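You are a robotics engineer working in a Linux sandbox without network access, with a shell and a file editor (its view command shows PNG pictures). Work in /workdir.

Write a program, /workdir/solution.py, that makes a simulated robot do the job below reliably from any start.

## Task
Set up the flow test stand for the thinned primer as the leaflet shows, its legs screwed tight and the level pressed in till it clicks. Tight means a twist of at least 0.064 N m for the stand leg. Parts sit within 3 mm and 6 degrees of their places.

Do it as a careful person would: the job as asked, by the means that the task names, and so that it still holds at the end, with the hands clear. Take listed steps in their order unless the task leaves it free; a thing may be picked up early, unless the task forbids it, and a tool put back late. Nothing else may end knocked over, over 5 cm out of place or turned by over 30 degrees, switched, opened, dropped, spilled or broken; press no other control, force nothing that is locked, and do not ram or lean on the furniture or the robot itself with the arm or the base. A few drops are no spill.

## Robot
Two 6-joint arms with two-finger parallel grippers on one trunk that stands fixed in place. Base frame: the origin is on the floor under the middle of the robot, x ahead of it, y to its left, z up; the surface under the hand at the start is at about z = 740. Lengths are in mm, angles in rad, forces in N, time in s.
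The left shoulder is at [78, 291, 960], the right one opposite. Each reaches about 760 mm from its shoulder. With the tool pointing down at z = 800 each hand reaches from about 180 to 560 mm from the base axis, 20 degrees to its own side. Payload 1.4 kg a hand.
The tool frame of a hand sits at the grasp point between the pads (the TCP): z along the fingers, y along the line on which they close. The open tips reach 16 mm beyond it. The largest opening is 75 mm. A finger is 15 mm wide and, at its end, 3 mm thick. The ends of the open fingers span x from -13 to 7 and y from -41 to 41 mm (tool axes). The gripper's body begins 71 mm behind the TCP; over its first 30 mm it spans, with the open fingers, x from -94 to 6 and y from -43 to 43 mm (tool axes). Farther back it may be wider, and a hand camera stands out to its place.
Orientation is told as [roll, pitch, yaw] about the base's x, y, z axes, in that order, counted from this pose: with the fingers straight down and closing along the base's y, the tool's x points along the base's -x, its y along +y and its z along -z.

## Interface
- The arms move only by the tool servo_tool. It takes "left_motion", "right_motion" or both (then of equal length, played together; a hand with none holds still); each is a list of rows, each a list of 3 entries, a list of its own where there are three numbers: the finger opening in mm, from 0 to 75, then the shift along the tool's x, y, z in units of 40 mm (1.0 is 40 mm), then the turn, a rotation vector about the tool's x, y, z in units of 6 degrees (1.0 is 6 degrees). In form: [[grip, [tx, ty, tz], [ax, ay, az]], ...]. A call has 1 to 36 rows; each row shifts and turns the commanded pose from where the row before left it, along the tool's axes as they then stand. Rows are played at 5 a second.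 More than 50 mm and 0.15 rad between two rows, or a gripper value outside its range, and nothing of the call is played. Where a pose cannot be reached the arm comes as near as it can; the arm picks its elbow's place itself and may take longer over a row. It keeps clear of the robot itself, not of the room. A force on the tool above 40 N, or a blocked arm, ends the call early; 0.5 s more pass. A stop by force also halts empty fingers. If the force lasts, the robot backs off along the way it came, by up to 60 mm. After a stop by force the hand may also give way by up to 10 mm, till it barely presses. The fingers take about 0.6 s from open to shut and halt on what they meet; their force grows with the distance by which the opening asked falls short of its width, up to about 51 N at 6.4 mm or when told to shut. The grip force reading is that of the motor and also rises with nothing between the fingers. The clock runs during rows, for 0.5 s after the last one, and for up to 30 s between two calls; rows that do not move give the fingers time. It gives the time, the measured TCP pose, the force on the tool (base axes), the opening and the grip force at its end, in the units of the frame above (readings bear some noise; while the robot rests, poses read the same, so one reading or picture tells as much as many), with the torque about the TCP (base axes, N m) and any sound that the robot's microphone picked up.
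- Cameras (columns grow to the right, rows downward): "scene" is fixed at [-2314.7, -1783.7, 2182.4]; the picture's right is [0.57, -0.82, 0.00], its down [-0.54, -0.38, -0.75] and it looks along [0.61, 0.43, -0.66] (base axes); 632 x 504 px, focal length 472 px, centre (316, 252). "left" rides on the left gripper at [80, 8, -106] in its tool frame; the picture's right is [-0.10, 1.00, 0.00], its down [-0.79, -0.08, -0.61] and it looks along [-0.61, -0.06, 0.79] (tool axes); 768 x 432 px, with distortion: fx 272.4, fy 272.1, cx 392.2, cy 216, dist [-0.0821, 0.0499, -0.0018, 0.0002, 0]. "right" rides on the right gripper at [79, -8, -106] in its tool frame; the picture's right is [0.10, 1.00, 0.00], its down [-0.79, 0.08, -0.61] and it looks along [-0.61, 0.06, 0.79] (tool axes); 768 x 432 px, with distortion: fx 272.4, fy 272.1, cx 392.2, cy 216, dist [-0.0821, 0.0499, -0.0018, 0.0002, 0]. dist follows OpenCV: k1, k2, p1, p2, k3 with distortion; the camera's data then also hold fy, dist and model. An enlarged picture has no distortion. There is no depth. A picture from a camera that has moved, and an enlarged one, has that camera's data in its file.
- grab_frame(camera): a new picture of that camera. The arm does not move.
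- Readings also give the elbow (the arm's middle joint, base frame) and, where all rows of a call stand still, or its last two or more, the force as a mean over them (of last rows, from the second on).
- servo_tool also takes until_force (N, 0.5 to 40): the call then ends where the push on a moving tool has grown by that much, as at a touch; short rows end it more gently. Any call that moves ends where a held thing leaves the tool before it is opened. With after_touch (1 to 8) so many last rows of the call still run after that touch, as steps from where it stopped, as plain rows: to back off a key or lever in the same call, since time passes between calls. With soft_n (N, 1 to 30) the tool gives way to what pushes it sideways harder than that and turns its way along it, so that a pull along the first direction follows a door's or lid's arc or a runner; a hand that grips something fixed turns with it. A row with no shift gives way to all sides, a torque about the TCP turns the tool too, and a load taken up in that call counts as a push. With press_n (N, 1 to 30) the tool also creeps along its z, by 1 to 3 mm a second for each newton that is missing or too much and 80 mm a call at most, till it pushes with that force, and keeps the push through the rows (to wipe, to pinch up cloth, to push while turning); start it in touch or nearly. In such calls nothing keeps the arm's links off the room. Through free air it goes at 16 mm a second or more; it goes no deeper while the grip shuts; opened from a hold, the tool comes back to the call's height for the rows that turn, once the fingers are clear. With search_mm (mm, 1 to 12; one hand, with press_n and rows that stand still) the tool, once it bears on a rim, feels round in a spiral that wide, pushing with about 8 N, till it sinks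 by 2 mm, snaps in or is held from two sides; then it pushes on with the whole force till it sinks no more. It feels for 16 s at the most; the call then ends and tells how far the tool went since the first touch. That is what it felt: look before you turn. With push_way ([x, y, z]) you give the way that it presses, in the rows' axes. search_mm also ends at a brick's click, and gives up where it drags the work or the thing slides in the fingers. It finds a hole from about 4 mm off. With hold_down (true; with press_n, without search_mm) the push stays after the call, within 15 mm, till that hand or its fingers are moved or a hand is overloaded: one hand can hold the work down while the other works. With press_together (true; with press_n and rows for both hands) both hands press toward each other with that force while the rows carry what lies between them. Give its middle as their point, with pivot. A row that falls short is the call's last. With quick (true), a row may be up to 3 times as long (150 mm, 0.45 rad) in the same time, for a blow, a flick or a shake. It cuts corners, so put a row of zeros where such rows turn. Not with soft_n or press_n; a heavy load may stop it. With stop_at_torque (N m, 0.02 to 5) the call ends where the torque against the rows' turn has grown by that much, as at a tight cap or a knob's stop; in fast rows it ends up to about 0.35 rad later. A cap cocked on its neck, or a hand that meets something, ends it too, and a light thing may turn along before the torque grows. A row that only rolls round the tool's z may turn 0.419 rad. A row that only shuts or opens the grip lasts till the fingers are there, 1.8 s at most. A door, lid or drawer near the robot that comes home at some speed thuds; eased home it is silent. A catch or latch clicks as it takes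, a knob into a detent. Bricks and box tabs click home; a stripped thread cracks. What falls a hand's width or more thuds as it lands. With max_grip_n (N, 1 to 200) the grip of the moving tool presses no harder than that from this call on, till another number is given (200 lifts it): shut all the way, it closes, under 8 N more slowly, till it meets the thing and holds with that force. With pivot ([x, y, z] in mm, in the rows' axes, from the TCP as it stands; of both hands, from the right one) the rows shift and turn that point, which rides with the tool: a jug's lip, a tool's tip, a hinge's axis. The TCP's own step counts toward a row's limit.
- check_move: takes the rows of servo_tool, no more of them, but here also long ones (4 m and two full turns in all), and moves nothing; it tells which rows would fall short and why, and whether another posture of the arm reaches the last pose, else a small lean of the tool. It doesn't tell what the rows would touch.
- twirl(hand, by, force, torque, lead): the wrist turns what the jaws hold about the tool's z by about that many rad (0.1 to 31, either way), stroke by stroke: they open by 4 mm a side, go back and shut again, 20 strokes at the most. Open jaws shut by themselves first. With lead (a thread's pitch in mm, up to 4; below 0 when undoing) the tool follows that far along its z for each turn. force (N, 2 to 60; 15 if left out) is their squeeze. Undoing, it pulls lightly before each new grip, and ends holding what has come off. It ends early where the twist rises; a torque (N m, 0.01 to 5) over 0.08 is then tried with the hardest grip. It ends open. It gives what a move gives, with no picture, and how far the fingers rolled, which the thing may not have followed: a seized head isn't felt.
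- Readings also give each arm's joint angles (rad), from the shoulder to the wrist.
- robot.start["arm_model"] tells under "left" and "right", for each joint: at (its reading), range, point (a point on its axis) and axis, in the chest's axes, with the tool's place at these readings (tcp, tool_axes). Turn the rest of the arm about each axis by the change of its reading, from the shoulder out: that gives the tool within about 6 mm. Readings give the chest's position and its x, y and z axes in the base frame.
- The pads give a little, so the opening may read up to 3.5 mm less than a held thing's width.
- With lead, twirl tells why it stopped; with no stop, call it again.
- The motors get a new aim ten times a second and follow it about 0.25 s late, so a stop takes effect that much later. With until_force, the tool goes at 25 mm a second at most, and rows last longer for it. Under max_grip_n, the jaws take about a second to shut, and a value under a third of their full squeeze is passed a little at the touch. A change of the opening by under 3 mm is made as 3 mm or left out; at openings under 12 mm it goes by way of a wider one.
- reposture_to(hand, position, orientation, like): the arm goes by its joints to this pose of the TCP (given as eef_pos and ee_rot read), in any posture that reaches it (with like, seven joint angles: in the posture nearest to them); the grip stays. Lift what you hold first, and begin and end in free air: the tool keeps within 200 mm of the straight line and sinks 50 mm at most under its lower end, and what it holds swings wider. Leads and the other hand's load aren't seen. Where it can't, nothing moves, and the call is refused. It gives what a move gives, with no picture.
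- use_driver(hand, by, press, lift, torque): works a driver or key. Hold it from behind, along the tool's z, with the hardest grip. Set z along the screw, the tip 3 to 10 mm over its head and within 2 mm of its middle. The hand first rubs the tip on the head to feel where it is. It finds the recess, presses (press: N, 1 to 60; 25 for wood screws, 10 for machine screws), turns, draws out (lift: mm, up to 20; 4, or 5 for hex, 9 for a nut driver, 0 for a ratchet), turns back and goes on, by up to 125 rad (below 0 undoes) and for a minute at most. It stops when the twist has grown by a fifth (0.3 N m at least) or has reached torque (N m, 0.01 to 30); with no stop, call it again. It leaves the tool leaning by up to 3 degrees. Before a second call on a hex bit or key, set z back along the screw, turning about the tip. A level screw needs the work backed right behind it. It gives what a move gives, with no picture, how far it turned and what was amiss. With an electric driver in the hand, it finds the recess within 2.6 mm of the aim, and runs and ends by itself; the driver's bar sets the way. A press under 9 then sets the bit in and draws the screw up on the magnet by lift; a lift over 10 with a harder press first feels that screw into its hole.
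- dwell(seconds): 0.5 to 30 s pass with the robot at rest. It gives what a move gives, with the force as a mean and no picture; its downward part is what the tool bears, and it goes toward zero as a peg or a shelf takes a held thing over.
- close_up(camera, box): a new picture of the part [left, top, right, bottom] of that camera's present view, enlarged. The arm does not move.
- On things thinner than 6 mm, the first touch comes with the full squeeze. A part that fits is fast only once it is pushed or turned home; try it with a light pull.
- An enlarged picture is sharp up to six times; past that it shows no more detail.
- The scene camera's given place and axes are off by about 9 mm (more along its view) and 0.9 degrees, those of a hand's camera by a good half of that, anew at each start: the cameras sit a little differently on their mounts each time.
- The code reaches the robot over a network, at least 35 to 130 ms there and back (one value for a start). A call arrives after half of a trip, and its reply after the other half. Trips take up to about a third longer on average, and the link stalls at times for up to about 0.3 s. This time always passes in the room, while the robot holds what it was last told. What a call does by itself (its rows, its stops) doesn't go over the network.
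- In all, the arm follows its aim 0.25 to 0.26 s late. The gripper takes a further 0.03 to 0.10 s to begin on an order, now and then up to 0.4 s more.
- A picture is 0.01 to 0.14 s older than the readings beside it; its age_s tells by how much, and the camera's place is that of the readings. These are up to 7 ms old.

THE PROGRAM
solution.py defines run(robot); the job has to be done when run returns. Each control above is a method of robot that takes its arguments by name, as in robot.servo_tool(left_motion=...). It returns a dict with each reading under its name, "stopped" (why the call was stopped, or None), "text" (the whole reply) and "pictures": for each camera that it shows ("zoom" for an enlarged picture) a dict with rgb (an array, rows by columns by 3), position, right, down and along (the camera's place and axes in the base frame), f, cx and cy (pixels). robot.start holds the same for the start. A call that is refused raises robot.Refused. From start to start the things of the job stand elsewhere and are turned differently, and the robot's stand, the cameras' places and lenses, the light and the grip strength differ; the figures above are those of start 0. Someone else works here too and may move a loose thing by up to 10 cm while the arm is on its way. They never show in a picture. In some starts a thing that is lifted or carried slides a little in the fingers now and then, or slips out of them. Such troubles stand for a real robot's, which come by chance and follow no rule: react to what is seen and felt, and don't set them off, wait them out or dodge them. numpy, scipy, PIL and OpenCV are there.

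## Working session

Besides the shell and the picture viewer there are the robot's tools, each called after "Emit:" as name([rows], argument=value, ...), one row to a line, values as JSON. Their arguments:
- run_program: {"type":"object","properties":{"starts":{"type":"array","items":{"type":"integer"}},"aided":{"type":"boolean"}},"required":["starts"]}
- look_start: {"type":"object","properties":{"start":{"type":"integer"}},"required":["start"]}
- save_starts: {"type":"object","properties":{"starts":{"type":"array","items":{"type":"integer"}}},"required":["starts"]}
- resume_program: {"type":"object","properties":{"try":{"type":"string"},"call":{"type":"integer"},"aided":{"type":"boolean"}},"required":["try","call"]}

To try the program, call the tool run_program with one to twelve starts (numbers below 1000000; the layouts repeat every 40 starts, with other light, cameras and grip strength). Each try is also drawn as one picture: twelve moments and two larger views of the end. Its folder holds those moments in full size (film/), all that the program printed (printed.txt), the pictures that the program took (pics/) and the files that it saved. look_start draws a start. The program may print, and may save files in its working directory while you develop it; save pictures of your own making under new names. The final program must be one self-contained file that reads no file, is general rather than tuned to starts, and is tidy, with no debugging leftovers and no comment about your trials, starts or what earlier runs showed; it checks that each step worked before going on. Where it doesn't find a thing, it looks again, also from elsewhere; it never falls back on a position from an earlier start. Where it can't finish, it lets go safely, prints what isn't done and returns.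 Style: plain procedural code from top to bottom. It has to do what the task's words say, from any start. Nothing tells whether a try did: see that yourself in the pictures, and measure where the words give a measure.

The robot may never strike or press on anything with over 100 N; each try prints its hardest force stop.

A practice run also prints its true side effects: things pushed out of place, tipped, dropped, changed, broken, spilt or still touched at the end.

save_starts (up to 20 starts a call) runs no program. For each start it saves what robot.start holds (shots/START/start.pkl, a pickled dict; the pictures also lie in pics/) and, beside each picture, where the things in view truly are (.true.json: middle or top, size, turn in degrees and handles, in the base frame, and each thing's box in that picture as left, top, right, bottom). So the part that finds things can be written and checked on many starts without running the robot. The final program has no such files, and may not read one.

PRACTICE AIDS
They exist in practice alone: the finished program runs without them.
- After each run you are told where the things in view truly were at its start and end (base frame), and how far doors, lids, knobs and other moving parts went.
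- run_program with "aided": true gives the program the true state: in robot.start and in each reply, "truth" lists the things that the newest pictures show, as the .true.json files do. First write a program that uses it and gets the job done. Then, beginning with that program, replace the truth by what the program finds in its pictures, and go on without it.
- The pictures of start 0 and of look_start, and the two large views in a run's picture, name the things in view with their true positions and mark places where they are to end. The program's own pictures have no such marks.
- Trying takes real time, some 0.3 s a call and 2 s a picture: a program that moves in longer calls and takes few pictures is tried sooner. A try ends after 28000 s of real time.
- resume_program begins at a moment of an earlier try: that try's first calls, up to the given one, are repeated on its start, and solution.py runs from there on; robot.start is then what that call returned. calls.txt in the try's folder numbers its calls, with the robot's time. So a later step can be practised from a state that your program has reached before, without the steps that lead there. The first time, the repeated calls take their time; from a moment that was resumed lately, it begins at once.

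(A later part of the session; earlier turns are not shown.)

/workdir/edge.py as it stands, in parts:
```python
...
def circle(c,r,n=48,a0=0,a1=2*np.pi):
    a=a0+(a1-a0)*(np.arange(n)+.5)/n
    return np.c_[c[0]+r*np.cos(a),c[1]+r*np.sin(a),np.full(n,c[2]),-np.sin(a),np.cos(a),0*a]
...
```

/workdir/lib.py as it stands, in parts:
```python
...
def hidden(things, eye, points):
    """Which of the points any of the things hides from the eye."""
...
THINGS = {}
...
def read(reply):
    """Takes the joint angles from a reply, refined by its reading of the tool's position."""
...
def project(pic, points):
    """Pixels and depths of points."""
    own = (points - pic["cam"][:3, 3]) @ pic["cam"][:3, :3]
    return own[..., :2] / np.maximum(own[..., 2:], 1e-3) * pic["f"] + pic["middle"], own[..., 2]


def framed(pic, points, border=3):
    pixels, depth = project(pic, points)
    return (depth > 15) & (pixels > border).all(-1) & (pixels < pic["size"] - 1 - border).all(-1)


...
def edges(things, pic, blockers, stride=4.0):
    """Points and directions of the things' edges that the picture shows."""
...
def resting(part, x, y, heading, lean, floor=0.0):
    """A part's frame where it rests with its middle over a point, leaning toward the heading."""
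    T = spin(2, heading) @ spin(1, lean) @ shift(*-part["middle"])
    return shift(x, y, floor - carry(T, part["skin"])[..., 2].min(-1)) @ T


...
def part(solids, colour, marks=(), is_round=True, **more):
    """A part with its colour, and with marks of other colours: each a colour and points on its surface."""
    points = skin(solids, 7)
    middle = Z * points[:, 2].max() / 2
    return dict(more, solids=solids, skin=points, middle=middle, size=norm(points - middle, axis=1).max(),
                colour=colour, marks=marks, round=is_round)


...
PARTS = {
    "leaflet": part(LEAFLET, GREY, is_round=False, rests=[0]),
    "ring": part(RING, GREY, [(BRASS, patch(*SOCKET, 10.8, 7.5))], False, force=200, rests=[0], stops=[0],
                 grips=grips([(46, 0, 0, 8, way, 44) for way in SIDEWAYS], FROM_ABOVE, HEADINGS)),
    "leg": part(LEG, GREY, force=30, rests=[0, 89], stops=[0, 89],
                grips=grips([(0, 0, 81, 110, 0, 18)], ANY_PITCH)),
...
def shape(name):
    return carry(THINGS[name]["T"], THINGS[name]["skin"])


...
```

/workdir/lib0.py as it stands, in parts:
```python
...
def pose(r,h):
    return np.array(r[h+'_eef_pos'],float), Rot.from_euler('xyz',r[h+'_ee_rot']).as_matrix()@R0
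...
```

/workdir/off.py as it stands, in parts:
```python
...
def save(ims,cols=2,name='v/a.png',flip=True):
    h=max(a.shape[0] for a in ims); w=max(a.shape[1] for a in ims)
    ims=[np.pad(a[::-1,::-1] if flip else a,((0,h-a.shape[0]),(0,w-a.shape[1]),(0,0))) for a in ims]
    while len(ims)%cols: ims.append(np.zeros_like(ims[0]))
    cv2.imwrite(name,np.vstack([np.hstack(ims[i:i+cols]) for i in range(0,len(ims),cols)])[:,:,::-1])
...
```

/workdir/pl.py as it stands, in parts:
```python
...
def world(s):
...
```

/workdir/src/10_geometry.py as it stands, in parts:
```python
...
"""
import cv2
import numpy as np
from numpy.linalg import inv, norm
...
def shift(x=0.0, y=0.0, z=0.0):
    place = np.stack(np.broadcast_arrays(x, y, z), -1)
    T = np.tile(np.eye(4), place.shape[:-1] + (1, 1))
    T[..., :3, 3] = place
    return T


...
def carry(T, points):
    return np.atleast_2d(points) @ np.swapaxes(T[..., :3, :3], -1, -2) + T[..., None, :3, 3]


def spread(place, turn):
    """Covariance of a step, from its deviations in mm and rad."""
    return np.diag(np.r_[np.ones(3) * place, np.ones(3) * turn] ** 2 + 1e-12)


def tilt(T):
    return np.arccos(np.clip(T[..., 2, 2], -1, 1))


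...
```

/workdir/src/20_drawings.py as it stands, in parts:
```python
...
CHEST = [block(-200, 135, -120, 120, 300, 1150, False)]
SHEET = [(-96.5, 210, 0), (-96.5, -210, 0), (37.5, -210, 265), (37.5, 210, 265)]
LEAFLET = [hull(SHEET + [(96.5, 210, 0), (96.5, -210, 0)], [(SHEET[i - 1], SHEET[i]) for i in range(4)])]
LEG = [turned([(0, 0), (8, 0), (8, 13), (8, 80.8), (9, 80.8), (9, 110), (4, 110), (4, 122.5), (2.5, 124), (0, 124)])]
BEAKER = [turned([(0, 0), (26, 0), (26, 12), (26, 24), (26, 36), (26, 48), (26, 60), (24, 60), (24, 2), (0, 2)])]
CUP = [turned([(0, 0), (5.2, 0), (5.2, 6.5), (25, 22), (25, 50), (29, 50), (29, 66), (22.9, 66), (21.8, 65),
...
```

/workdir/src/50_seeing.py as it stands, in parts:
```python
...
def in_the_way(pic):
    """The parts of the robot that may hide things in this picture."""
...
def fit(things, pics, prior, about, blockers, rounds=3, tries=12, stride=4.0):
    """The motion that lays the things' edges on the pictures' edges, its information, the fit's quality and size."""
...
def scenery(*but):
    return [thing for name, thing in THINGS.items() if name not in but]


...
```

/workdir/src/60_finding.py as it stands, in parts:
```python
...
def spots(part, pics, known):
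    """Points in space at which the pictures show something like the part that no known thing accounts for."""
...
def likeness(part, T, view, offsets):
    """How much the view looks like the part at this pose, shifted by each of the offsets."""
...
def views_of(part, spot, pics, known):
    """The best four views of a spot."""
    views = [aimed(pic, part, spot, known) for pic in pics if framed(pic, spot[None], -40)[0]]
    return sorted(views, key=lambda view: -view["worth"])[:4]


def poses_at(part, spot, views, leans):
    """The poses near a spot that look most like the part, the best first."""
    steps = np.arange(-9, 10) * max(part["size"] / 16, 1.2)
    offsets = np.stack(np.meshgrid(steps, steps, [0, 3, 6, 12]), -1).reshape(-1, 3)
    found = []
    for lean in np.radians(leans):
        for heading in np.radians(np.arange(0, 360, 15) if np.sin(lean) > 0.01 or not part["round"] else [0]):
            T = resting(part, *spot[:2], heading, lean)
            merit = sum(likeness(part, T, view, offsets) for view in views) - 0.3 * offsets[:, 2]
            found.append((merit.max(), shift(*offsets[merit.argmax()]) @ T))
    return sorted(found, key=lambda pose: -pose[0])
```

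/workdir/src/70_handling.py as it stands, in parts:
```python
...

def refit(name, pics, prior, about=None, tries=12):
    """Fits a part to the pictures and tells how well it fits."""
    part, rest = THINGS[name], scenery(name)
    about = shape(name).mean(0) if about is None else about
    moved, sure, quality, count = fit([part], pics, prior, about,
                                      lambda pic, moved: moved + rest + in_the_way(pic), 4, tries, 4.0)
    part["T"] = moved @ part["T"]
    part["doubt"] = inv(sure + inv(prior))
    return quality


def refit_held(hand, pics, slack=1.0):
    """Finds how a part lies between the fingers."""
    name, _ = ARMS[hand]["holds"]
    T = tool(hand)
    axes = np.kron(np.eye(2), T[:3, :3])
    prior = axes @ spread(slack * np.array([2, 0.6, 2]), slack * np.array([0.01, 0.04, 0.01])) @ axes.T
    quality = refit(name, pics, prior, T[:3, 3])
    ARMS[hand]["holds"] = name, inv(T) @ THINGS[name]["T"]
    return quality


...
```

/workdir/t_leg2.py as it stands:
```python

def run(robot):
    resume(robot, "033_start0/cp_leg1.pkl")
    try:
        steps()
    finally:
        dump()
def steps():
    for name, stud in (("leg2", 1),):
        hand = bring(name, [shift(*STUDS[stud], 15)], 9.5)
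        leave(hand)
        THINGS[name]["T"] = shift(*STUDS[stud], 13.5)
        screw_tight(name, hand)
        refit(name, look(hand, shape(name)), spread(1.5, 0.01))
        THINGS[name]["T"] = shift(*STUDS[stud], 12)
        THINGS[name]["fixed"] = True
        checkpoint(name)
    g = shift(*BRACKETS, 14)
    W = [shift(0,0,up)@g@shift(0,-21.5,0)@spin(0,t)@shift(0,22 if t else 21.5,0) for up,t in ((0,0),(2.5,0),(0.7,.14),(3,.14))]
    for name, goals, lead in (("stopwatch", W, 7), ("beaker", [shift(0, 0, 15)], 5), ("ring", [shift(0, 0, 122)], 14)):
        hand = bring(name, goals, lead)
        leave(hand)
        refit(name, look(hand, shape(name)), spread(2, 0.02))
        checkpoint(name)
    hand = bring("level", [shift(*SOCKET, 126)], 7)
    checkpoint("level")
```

```bash
cd /workdir; python3 - <<'EOF'
s=open('/workdir/src/20_drawings.py').read()
s=s.replace("(26, 12), (26, 24), (26, 36), (26, 48), (26, 60)","(26, 15), (26, 27), (26, 39), (26, 51), (26, 60)")
s=s.replace("SHEET = [(-96.5, 210, 0), (-96.5, -210, 0), (37.5, -210, 265), (37.5, 210, 265)]","SHEET = [(-96.5, 210, 3), (-96.5, -210, 3), (37.5, -210, 268), (37.5, 210, 268)]")
open('/workdir/src/20_drawings.py','w').write(s)
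s=open('/workdir/src/10_geometry.py').read()
s=s.replace("import cv2\n","from itertools import islice\n\nimport cv2\n")
open('/workdir/src/10_geometry.py','w').write(s)
s=open('/workdir/src/50_seeing.py').read()
s+='''

def fit_part(part, pics, prior, known, about=None, tries=12):
    """The part's pose that fits the pictures best, and how well it fits."""
    about = carry(part["T"], part["middle"])[0] if about is None else about
    moved, _, quality, _ = fit([part], pics, prior, about,
                               lambda pic, moved: moved + known + in_the_way(pic), 4, tries, 4.0)
    return moved @ part["T"], quality
'''
open('/workdir/src/50_seeing.py','w').write(s)
s=open('/workdir/src/70_handling.py').read()
a=s.index('def refit('); b=s.index('def refit_held')
s=s[:a]+'''def refit(name, pics, prior, about=None):
    """Fits a part to the pictures and tells how well it fits."""
    THINGS[name]["T"], quality = fit_part(THINGS[name], pics, prior, scenery(name), about)
    return quality


'''+s[b:]
open('/workdir/src/70_handling.py','w').write(s)
s=open('/workdir/src/60_finding.py').read()
s=s[:s.index('def poses_at')]
s+='''def poses_at(part, spot, views, leans):
    """For each tilt, the pose near a spot that looks most like the part; the best first."""
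    steps = np.arange(-9, 10) * max(part["size"] / 16, 1.2)
    found = []
    for lean in np.radians(leans):
        headings = np.arange(0, 360, 15) if np.sin(lean) > 0.01 or not part["round"] else [0]
        for T in resting(part, *spot[:2], np.radians(headings), lean):
            floors = spot[2] - carry(T, part["middle"])[0, 2] + np.arange(-12, 13, 6)
            offsets = np.stack(np.meshgrid(steps, steps, np.r_[0, 3, 6, 12, 18, floors[floors > 20]]), -1).reshape(-1, 3)
            merit = sum(likeness(part, T, view, offsets) for view in views) - 0.3 * np.minimum(offsets[:, 2], 30)
            found.append((merit.max(), lean, shift(*offsets[merit.argmax()]) @ T))
    found.sort(key=lambda pose: -pose[0])
    return [pose for i, pose in enumerate(found) if sum(better[1] == pose[1] for better in found[:i]) < 2]


def proof(part, pics, known, prior):
    """The part's pose as fitted to the pictures, and how sure it is that the part stands there."""
    T, quality = fit_part(part, pics, prior, known, tries=6)
    views = views_of(part, carry(T, part["middle"])[0], pics, known)
    return max(sum(likeness(part, T, view, np.zeros((1, 3)))[0] for view in views), 0) * (quality - 0.15), T


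def best_pose(part, spot, pics, known, leans):
    """How sure it is that the part lies near a spot, and its pose there."""
    views = views_of(part, spot, pics, known)
    poses = poses_at(part, spot, views, leans) if views else []
    prior = spread(max(part["size"] / 20, 2), 0.1)
    return max([proof(dict(part, T=T), pics, known, prior) for merit, _, T in poses[:4]
                if merit > max(0.6 * poses[0][0], 5)], key=lambda pose: pose[0], default=(0.0, shift(*spot)))
'''
open('/workdir/src/60_finding.py','w').write(s)
EOF
python3 build.py t_common.py t_leg2.py; cat > sp.py <<'EOF'
from pl import *
for s in map(int,sys.argv[1:]):
    pics=world(s); W=dict(THINGS); out=[]
    names=['sieve','stopwatch','ring','leg0','leg1','leg2','beaker','cup','level']
    for n in names: THINGS.pop(n,None)
    t=time.time(); P=PARTS['leaflet']; p=np.array([240,0,130.]); m,T=best_pose(P,p,pics,scenery('room'),[0])
    THINGS['leaflet']=dict(P,T=T); q=refit('leaflet',pics,spread(3,.02)); T=THINGS['leaflet']['T']
    print(s,'leaflet %.1fs'%(time.time()-t),'%.0f q%.2f'%(m,q),T[:3,3],np.degrees(np.arctan2(T[1,0],T[0,0])).round())
    for n in names:
        P=PARTS[n.rstrip('012')]; t=time.time(); known=scenery('room'); out=[]
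        cs=[carry(W[k]['T'],P['middle'])[0] for k in W if k[:3]==n[:3] and k[:4]!='leg '] or [np.zeros(3)]
        for p in islice(spots(P,pics,known),12):
            m,T=best_pose(P,p,pics,known,P['rests']); q=carry(T,P['middle'])[0]; c=min(cs,key=lambda c:norm(c-q))
            out.append((m,'%.0f %s t%.0f'%(m,(q-c).round() if norm(q-c)<30 else '@%s'%q.round(),np.degrees(tilt(T))) if m>4 else '.',T))
            if m>25: break
        print(s,n,'%.1fs'%(time.time()-t),' | '.join(o[1] for o in out).replace('.]',']').replace('. ',' ').replace('  ',' '))
        THINGS[n]=dict(P,T=max(out,key=lambda o:o[0])[2])
EOF
(python3 sp.py 0 1 2 3 4 5 > /tmp/a.txt & python3 sp.py 8 13 14 16 17 18 > /tmp/b.txt; wait); cat /tmp/a.txt /tmp/b.txt
```

```text
0 leaflet 1.1s 24 q0.75 [233.97  94.96  -2.48] -8.0
0 sieve 1.4s 67 [-0 0 1] t13
0 stopwatch 1.7s 60 [-1 0 -0] t0
0 ring 7.4s  | | | | | | | | | | | .
0 leg0 6.4s  | | | | | | 14 [-0 -0 0] t0 | | | 4 @[149 145 13] t90 | | .
0 leg1 6.6s  | | | | | | | | | | | .
0 leg2 6.7s  | | | | | | | 4 @[149 145 12] t91 | | 4 @[141 88 13] t91 | | .
0 beaker 1.7s 47 [-0 -1 3] t0
0 cup 2.3s 50 [ 0 -0 -0] t0
0 level 9.4s 81 [ 1 -0 1] t1
1 leaflet 0.9s 23 q0.73 [255.83 -75.64  -2.09] -11.0
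1 sieve 1.5s 50 [-0 -1 -0] t13
1 stopwatch 1.7s 48 [ 1 -1 0] t1
1 ring 8.8s  | | | | | | | | | | | .
1 leg0 6.1s  | | | | | | | | | | | 17 [-0 -0 0] t0
1 leg1 5.9s  | | | | | | | | | | | .
1 leg2 5.9s  | | | | | | | | | | | .
1 beaker 1.9s 33 [ 0 -1 2] t0
1 cup 4.5s  | | | 38 [-0 -0 -0] t1
1 level 4.0s 77 [0 0 1] t1
2 leaflet 1.1s 25 q0.77 [255.18  -2.57  -1.66] 1.0
2 sieve 1.8s 73 [ 0 0 -0] t1
2 stopwatch 1.7s 55 [-1 0 -0] t0
2 ring 7.8s  | | | | | | | | | | | .
2 leg0 5.9s  | | | | | | | | | 16 [-0 -0 0] t0 | | .
2 leg1 6.1s  | | | | | | | | | | 5 [ 0 0 -0] t0 | .
2 leg2 6.0s  | | | | | | | | | | 4 [-0 -0 -0] t0 | .
2 beaker 1.6s 29 [0 0 2] t0
2 cup 1.6s 58 [ 1 -0 0] t0
2 level 4.0s 32 [ 0 -0 1] t1
3 leaflet 1.2s 23 q0.73 [ 234.09 -108.29   -2.34] -8.0
3 sieve 1.5s 71 [ 0 -0 0] t1
3 stopwatch 2.1s 50 [-1 -0 0] t0
3 ring 8.4s  | | | | | | | | | | | .
3 leg0 5.4s  | | | | | | | | | | | .
3 leg1 5.2s  | | | | | | | | | | | .
3 leg2 5.3s  | | | | | | | | | | | .
3 beaker 1.6s 56 [-1 -1 2] t0
3 cup 1.8s 39 [ 0 -1 0] t0
3 level 5.3s 71 [ 0 -0 1] t1
4 leaflet 1.1s 17 q0.72 [206.02 -88.56  -1.66] -0.0
4 sieve 1.6s 53 [ 1 -0 -0] t1
4 stopwatch 1.6s 45 [ 2 0 -0] t2
4 ring 7.6s  | | | | | | | | | | | .
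4 leg0 5.4s  | | | | | | | | | | | .
4 leg1 5.7s  | | | | | | | | | | | 18 [-1 -0 0] t0
4 leg2 6.9s  | | | | | | | | | | | .
4 beaker 1.4s 40 [ 0 -0 2] t1
4 cup 1.7s 40 [-0 -0 0] t0
4 level 18.1s 5 [-7 -3 -1] t1 | 5 [-6 -4 -1] t3 | 5 [-0 -0 -0] t95 | | | | | | | | | .
5 leaflet 1.1s 9 q0.74 [ 211.15 -113.03   -1.9 ] -2.0
5 sieve 1.3s 55 [1 0 0] t2
5 stopwatch 1.6s 50 [-0 1 1] t1
5 ring 6.7s  | | | | | | | | | | | .
5 leg0 5.5s  | | | | | | | | | | | .
5 leg1 7.2s  | | | | | | | | | | | .
5 leg2 5.5s  | | | | | | | | | | | 5 [-1 -0 2] t1
5 beaker 2.3s 11 @[-137  18  38] t8 | 34 [-0 1 1] t1
5 cup 1.8s 63 [-0 0 -0] t0
5 level 4.6s 71 @[ 67 -311  11] t2
8 leaflet 1.2s 24 q0.73 [ 222.4  -124.25   -2.13] 2.0
8 sieve 1.7s 61 [ 0 0 -0] t1
8 stopwatch 1.8s 56 [-1 -1 1] t0
8 ring 7.9s  | | | | | | | | | | | .
8 leg0 5.8s  | | | | | | | | | | | 16 [-0 0 -0] t0
8 leg1 6.0s  | | | | | | | | | | | .
8 leg2 6.3s  | | | | | | | | | | | .
8 beaker 1.8s 49 [ 0 -0 2] t1
8 cup 1.8s 44 [ 0 0 -0] t82
8 level 7.7s 73 [-1 -0 1] t1
13 leaflet 1.2s 22 q0.71 [229.64  22.72  -2.05] 5.0
13 sieve 1.8s 53 [ 1 -0 0] t1
13 stopwatch 2.3s  | 31 [2 1 1] t2
13 ring 7.8s  | | | | | | | | | | | .
13 leg0 6.5s  | | | | | 13 [-1 -0 0] t0 | | | | | 13 [-1 -0 0] t0 | 16 [-1 0 0] t0
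13 leg1 6.5s  | | | | | 14 [-1 -0 0] t0 | | | | | | .
13 leg2 6.6s  | | | | | | | | | | | .
13 beaker 2.5s 9 @[-137 -103  39] t3 | 51 [-0 -0 3] t0
13 cup 1.8s 56 [0 0 0] t0
13 level 9.2s 31 @[ 187 -253  11] t1
14 leaflet 1.2s 27 q0.75 [ 265.12 -115.42   -1.91] 8.0
14 sieve 1.5s 60 [-0 1 1] t2
14 stopwatch 1.7s 55 [-0 -0 -0] t1
14 ring 7.4s  | | | | | | | | | | | .
14 leg0 6.7s  | | | | | | | | | | | 11 [-1 -0 0] t0
14 leg1 6.8s  | | | | | | | | | | | .
14 leg2 8.1s  | | | | | | | | | | | .
14 beaker 2.0s 47 [-0 -0 2] t0
14 cup 2.4s 34 [-0 -0 0] t83
14 level 13.0s  | | | | | | | | | | | .
16 leaflet 1.1s 25 q0.71 [244.69 -21.57  -1.4 ] -4.0
16 sieve 1.8s 47 [ 0 0 -0] t1
16 stopwatch 1.8s 45 [-0 1 0] t2
16 ring 7.1s  | | | | | | | | | | | .
16 leg0 6.2s  | | | | 19 [ 0 1 -1] t0 | | | | | 19 [ 0 1 -1] t0 | | .
16 leg1 7.3s  | | | | | | 7 [-0 0 -1] t0 | | | | | .
16 leg2 6.1s  | | | | | | 5 [ 0 -0 -1] t0 | | | | | .
16 beaker 1.8s 27 [0 0 2] t1
16 cup 10.8s 25 [ 1 -0 1] t43 | | | | | | | | | | | .
16 level 6.5s 58 [-0 0 1] t0
17 leaflet 1.0s 20 q0.66 [274.7  -15.9   -1.68] 1.0
17 sieve 1.4s 61 [-0 -0 0] t1
17 stopwatch 1.7s 52 [-1 -1 -1] t0
17 ring 7.9s  | | | | | | | | | | | .
17 leg0 7.0s  | | | | | | | | | | | .
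17 leg1 7.5s  | | | | | | | | | | | .
17 leg2 7.9s  | | 5 @[184 -39 13] t91 | | | | | | | | | .
17 beaker 2.6s  | 32 [ 0 -0 2] t1
17 cup 2.4s 29 [-1 0 0] t50
17 level 5.0s 36 [-1 -0 2] t2
18 leaflet 1.2s 20 q0.67 [265.11 -63.07  -2.28] -6.0
18 sieve 1.5s 69 [0 0 0] t1
18 stopwatch 1.6s 52 [-1 -1 0] t1
18 ring 7.8s  | | | | | | | | | | | .
18 leg0 7.8s  | | | | | | | | | | | .
18 leg1 6.9s  | | 5 @[178 -95  9] t88 | | | | | | | | | .
18 leg2 7.0s  | | 5 @[178 -95  9] t88 | | | | | | | | | .
18 beaker 2.2s  | 49 [-0 -0 1] t0
18 cup 2.1s 34 [-1 1 -0] t49
18 level 2.6s 55 [-0 0 1] t1
```

```bash
cd /workdir; cat > gal2.py <<'EOF'
from pl import *
ims=[]
for s,n in ((1,'beaker'),(9,'beaker'),(18,'beaker'),(9,'level'),(18,'level'),(9,'sieve'),(9,'stopwatch'),(18,'leg1')):
    pics=world(s); refit(n,pics,spread([1,1,.001],[.001,.001,.02])); c=shape(n).mean(0); best=[]
    for p in pics:
        if framed(p,c[None],40)[0] and not hidden(in_the_way(p),p['cam'][:3,3],c[None])[0]:
            u,d=project(p,c[None]); best.append((d[0]+(p['hand']=='left')*0,u[0],p))
    d,u,p=min(best,key=lambda b:b[0]); r=1.15*THINGS[n]['size']*p['f']/d; N=380; k=N/(2*r)
    M=np.array([[1/k,0,u[0]-r],[0,1/k,u[1]-r]])
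    a=cv2.warpAffine(p['rgb'],M,(N,N),flags=cv2.WARP_INVERSE_MAP|cv2.INTER_CUBIC); b=a.copy()
    E=edges([THINGS[n]],p,[THINGS[n]],1.5)
    for w in (project(p,E[:,:3])[0]-u+r)*k: cv2.circle(b,tuple(w.round().astype(int)),1,(0,255,255),-1)
    ims+=[a,b]
save(ims,cols=4)
EOF
python3 gal2.py
```

```text
(no output)
```

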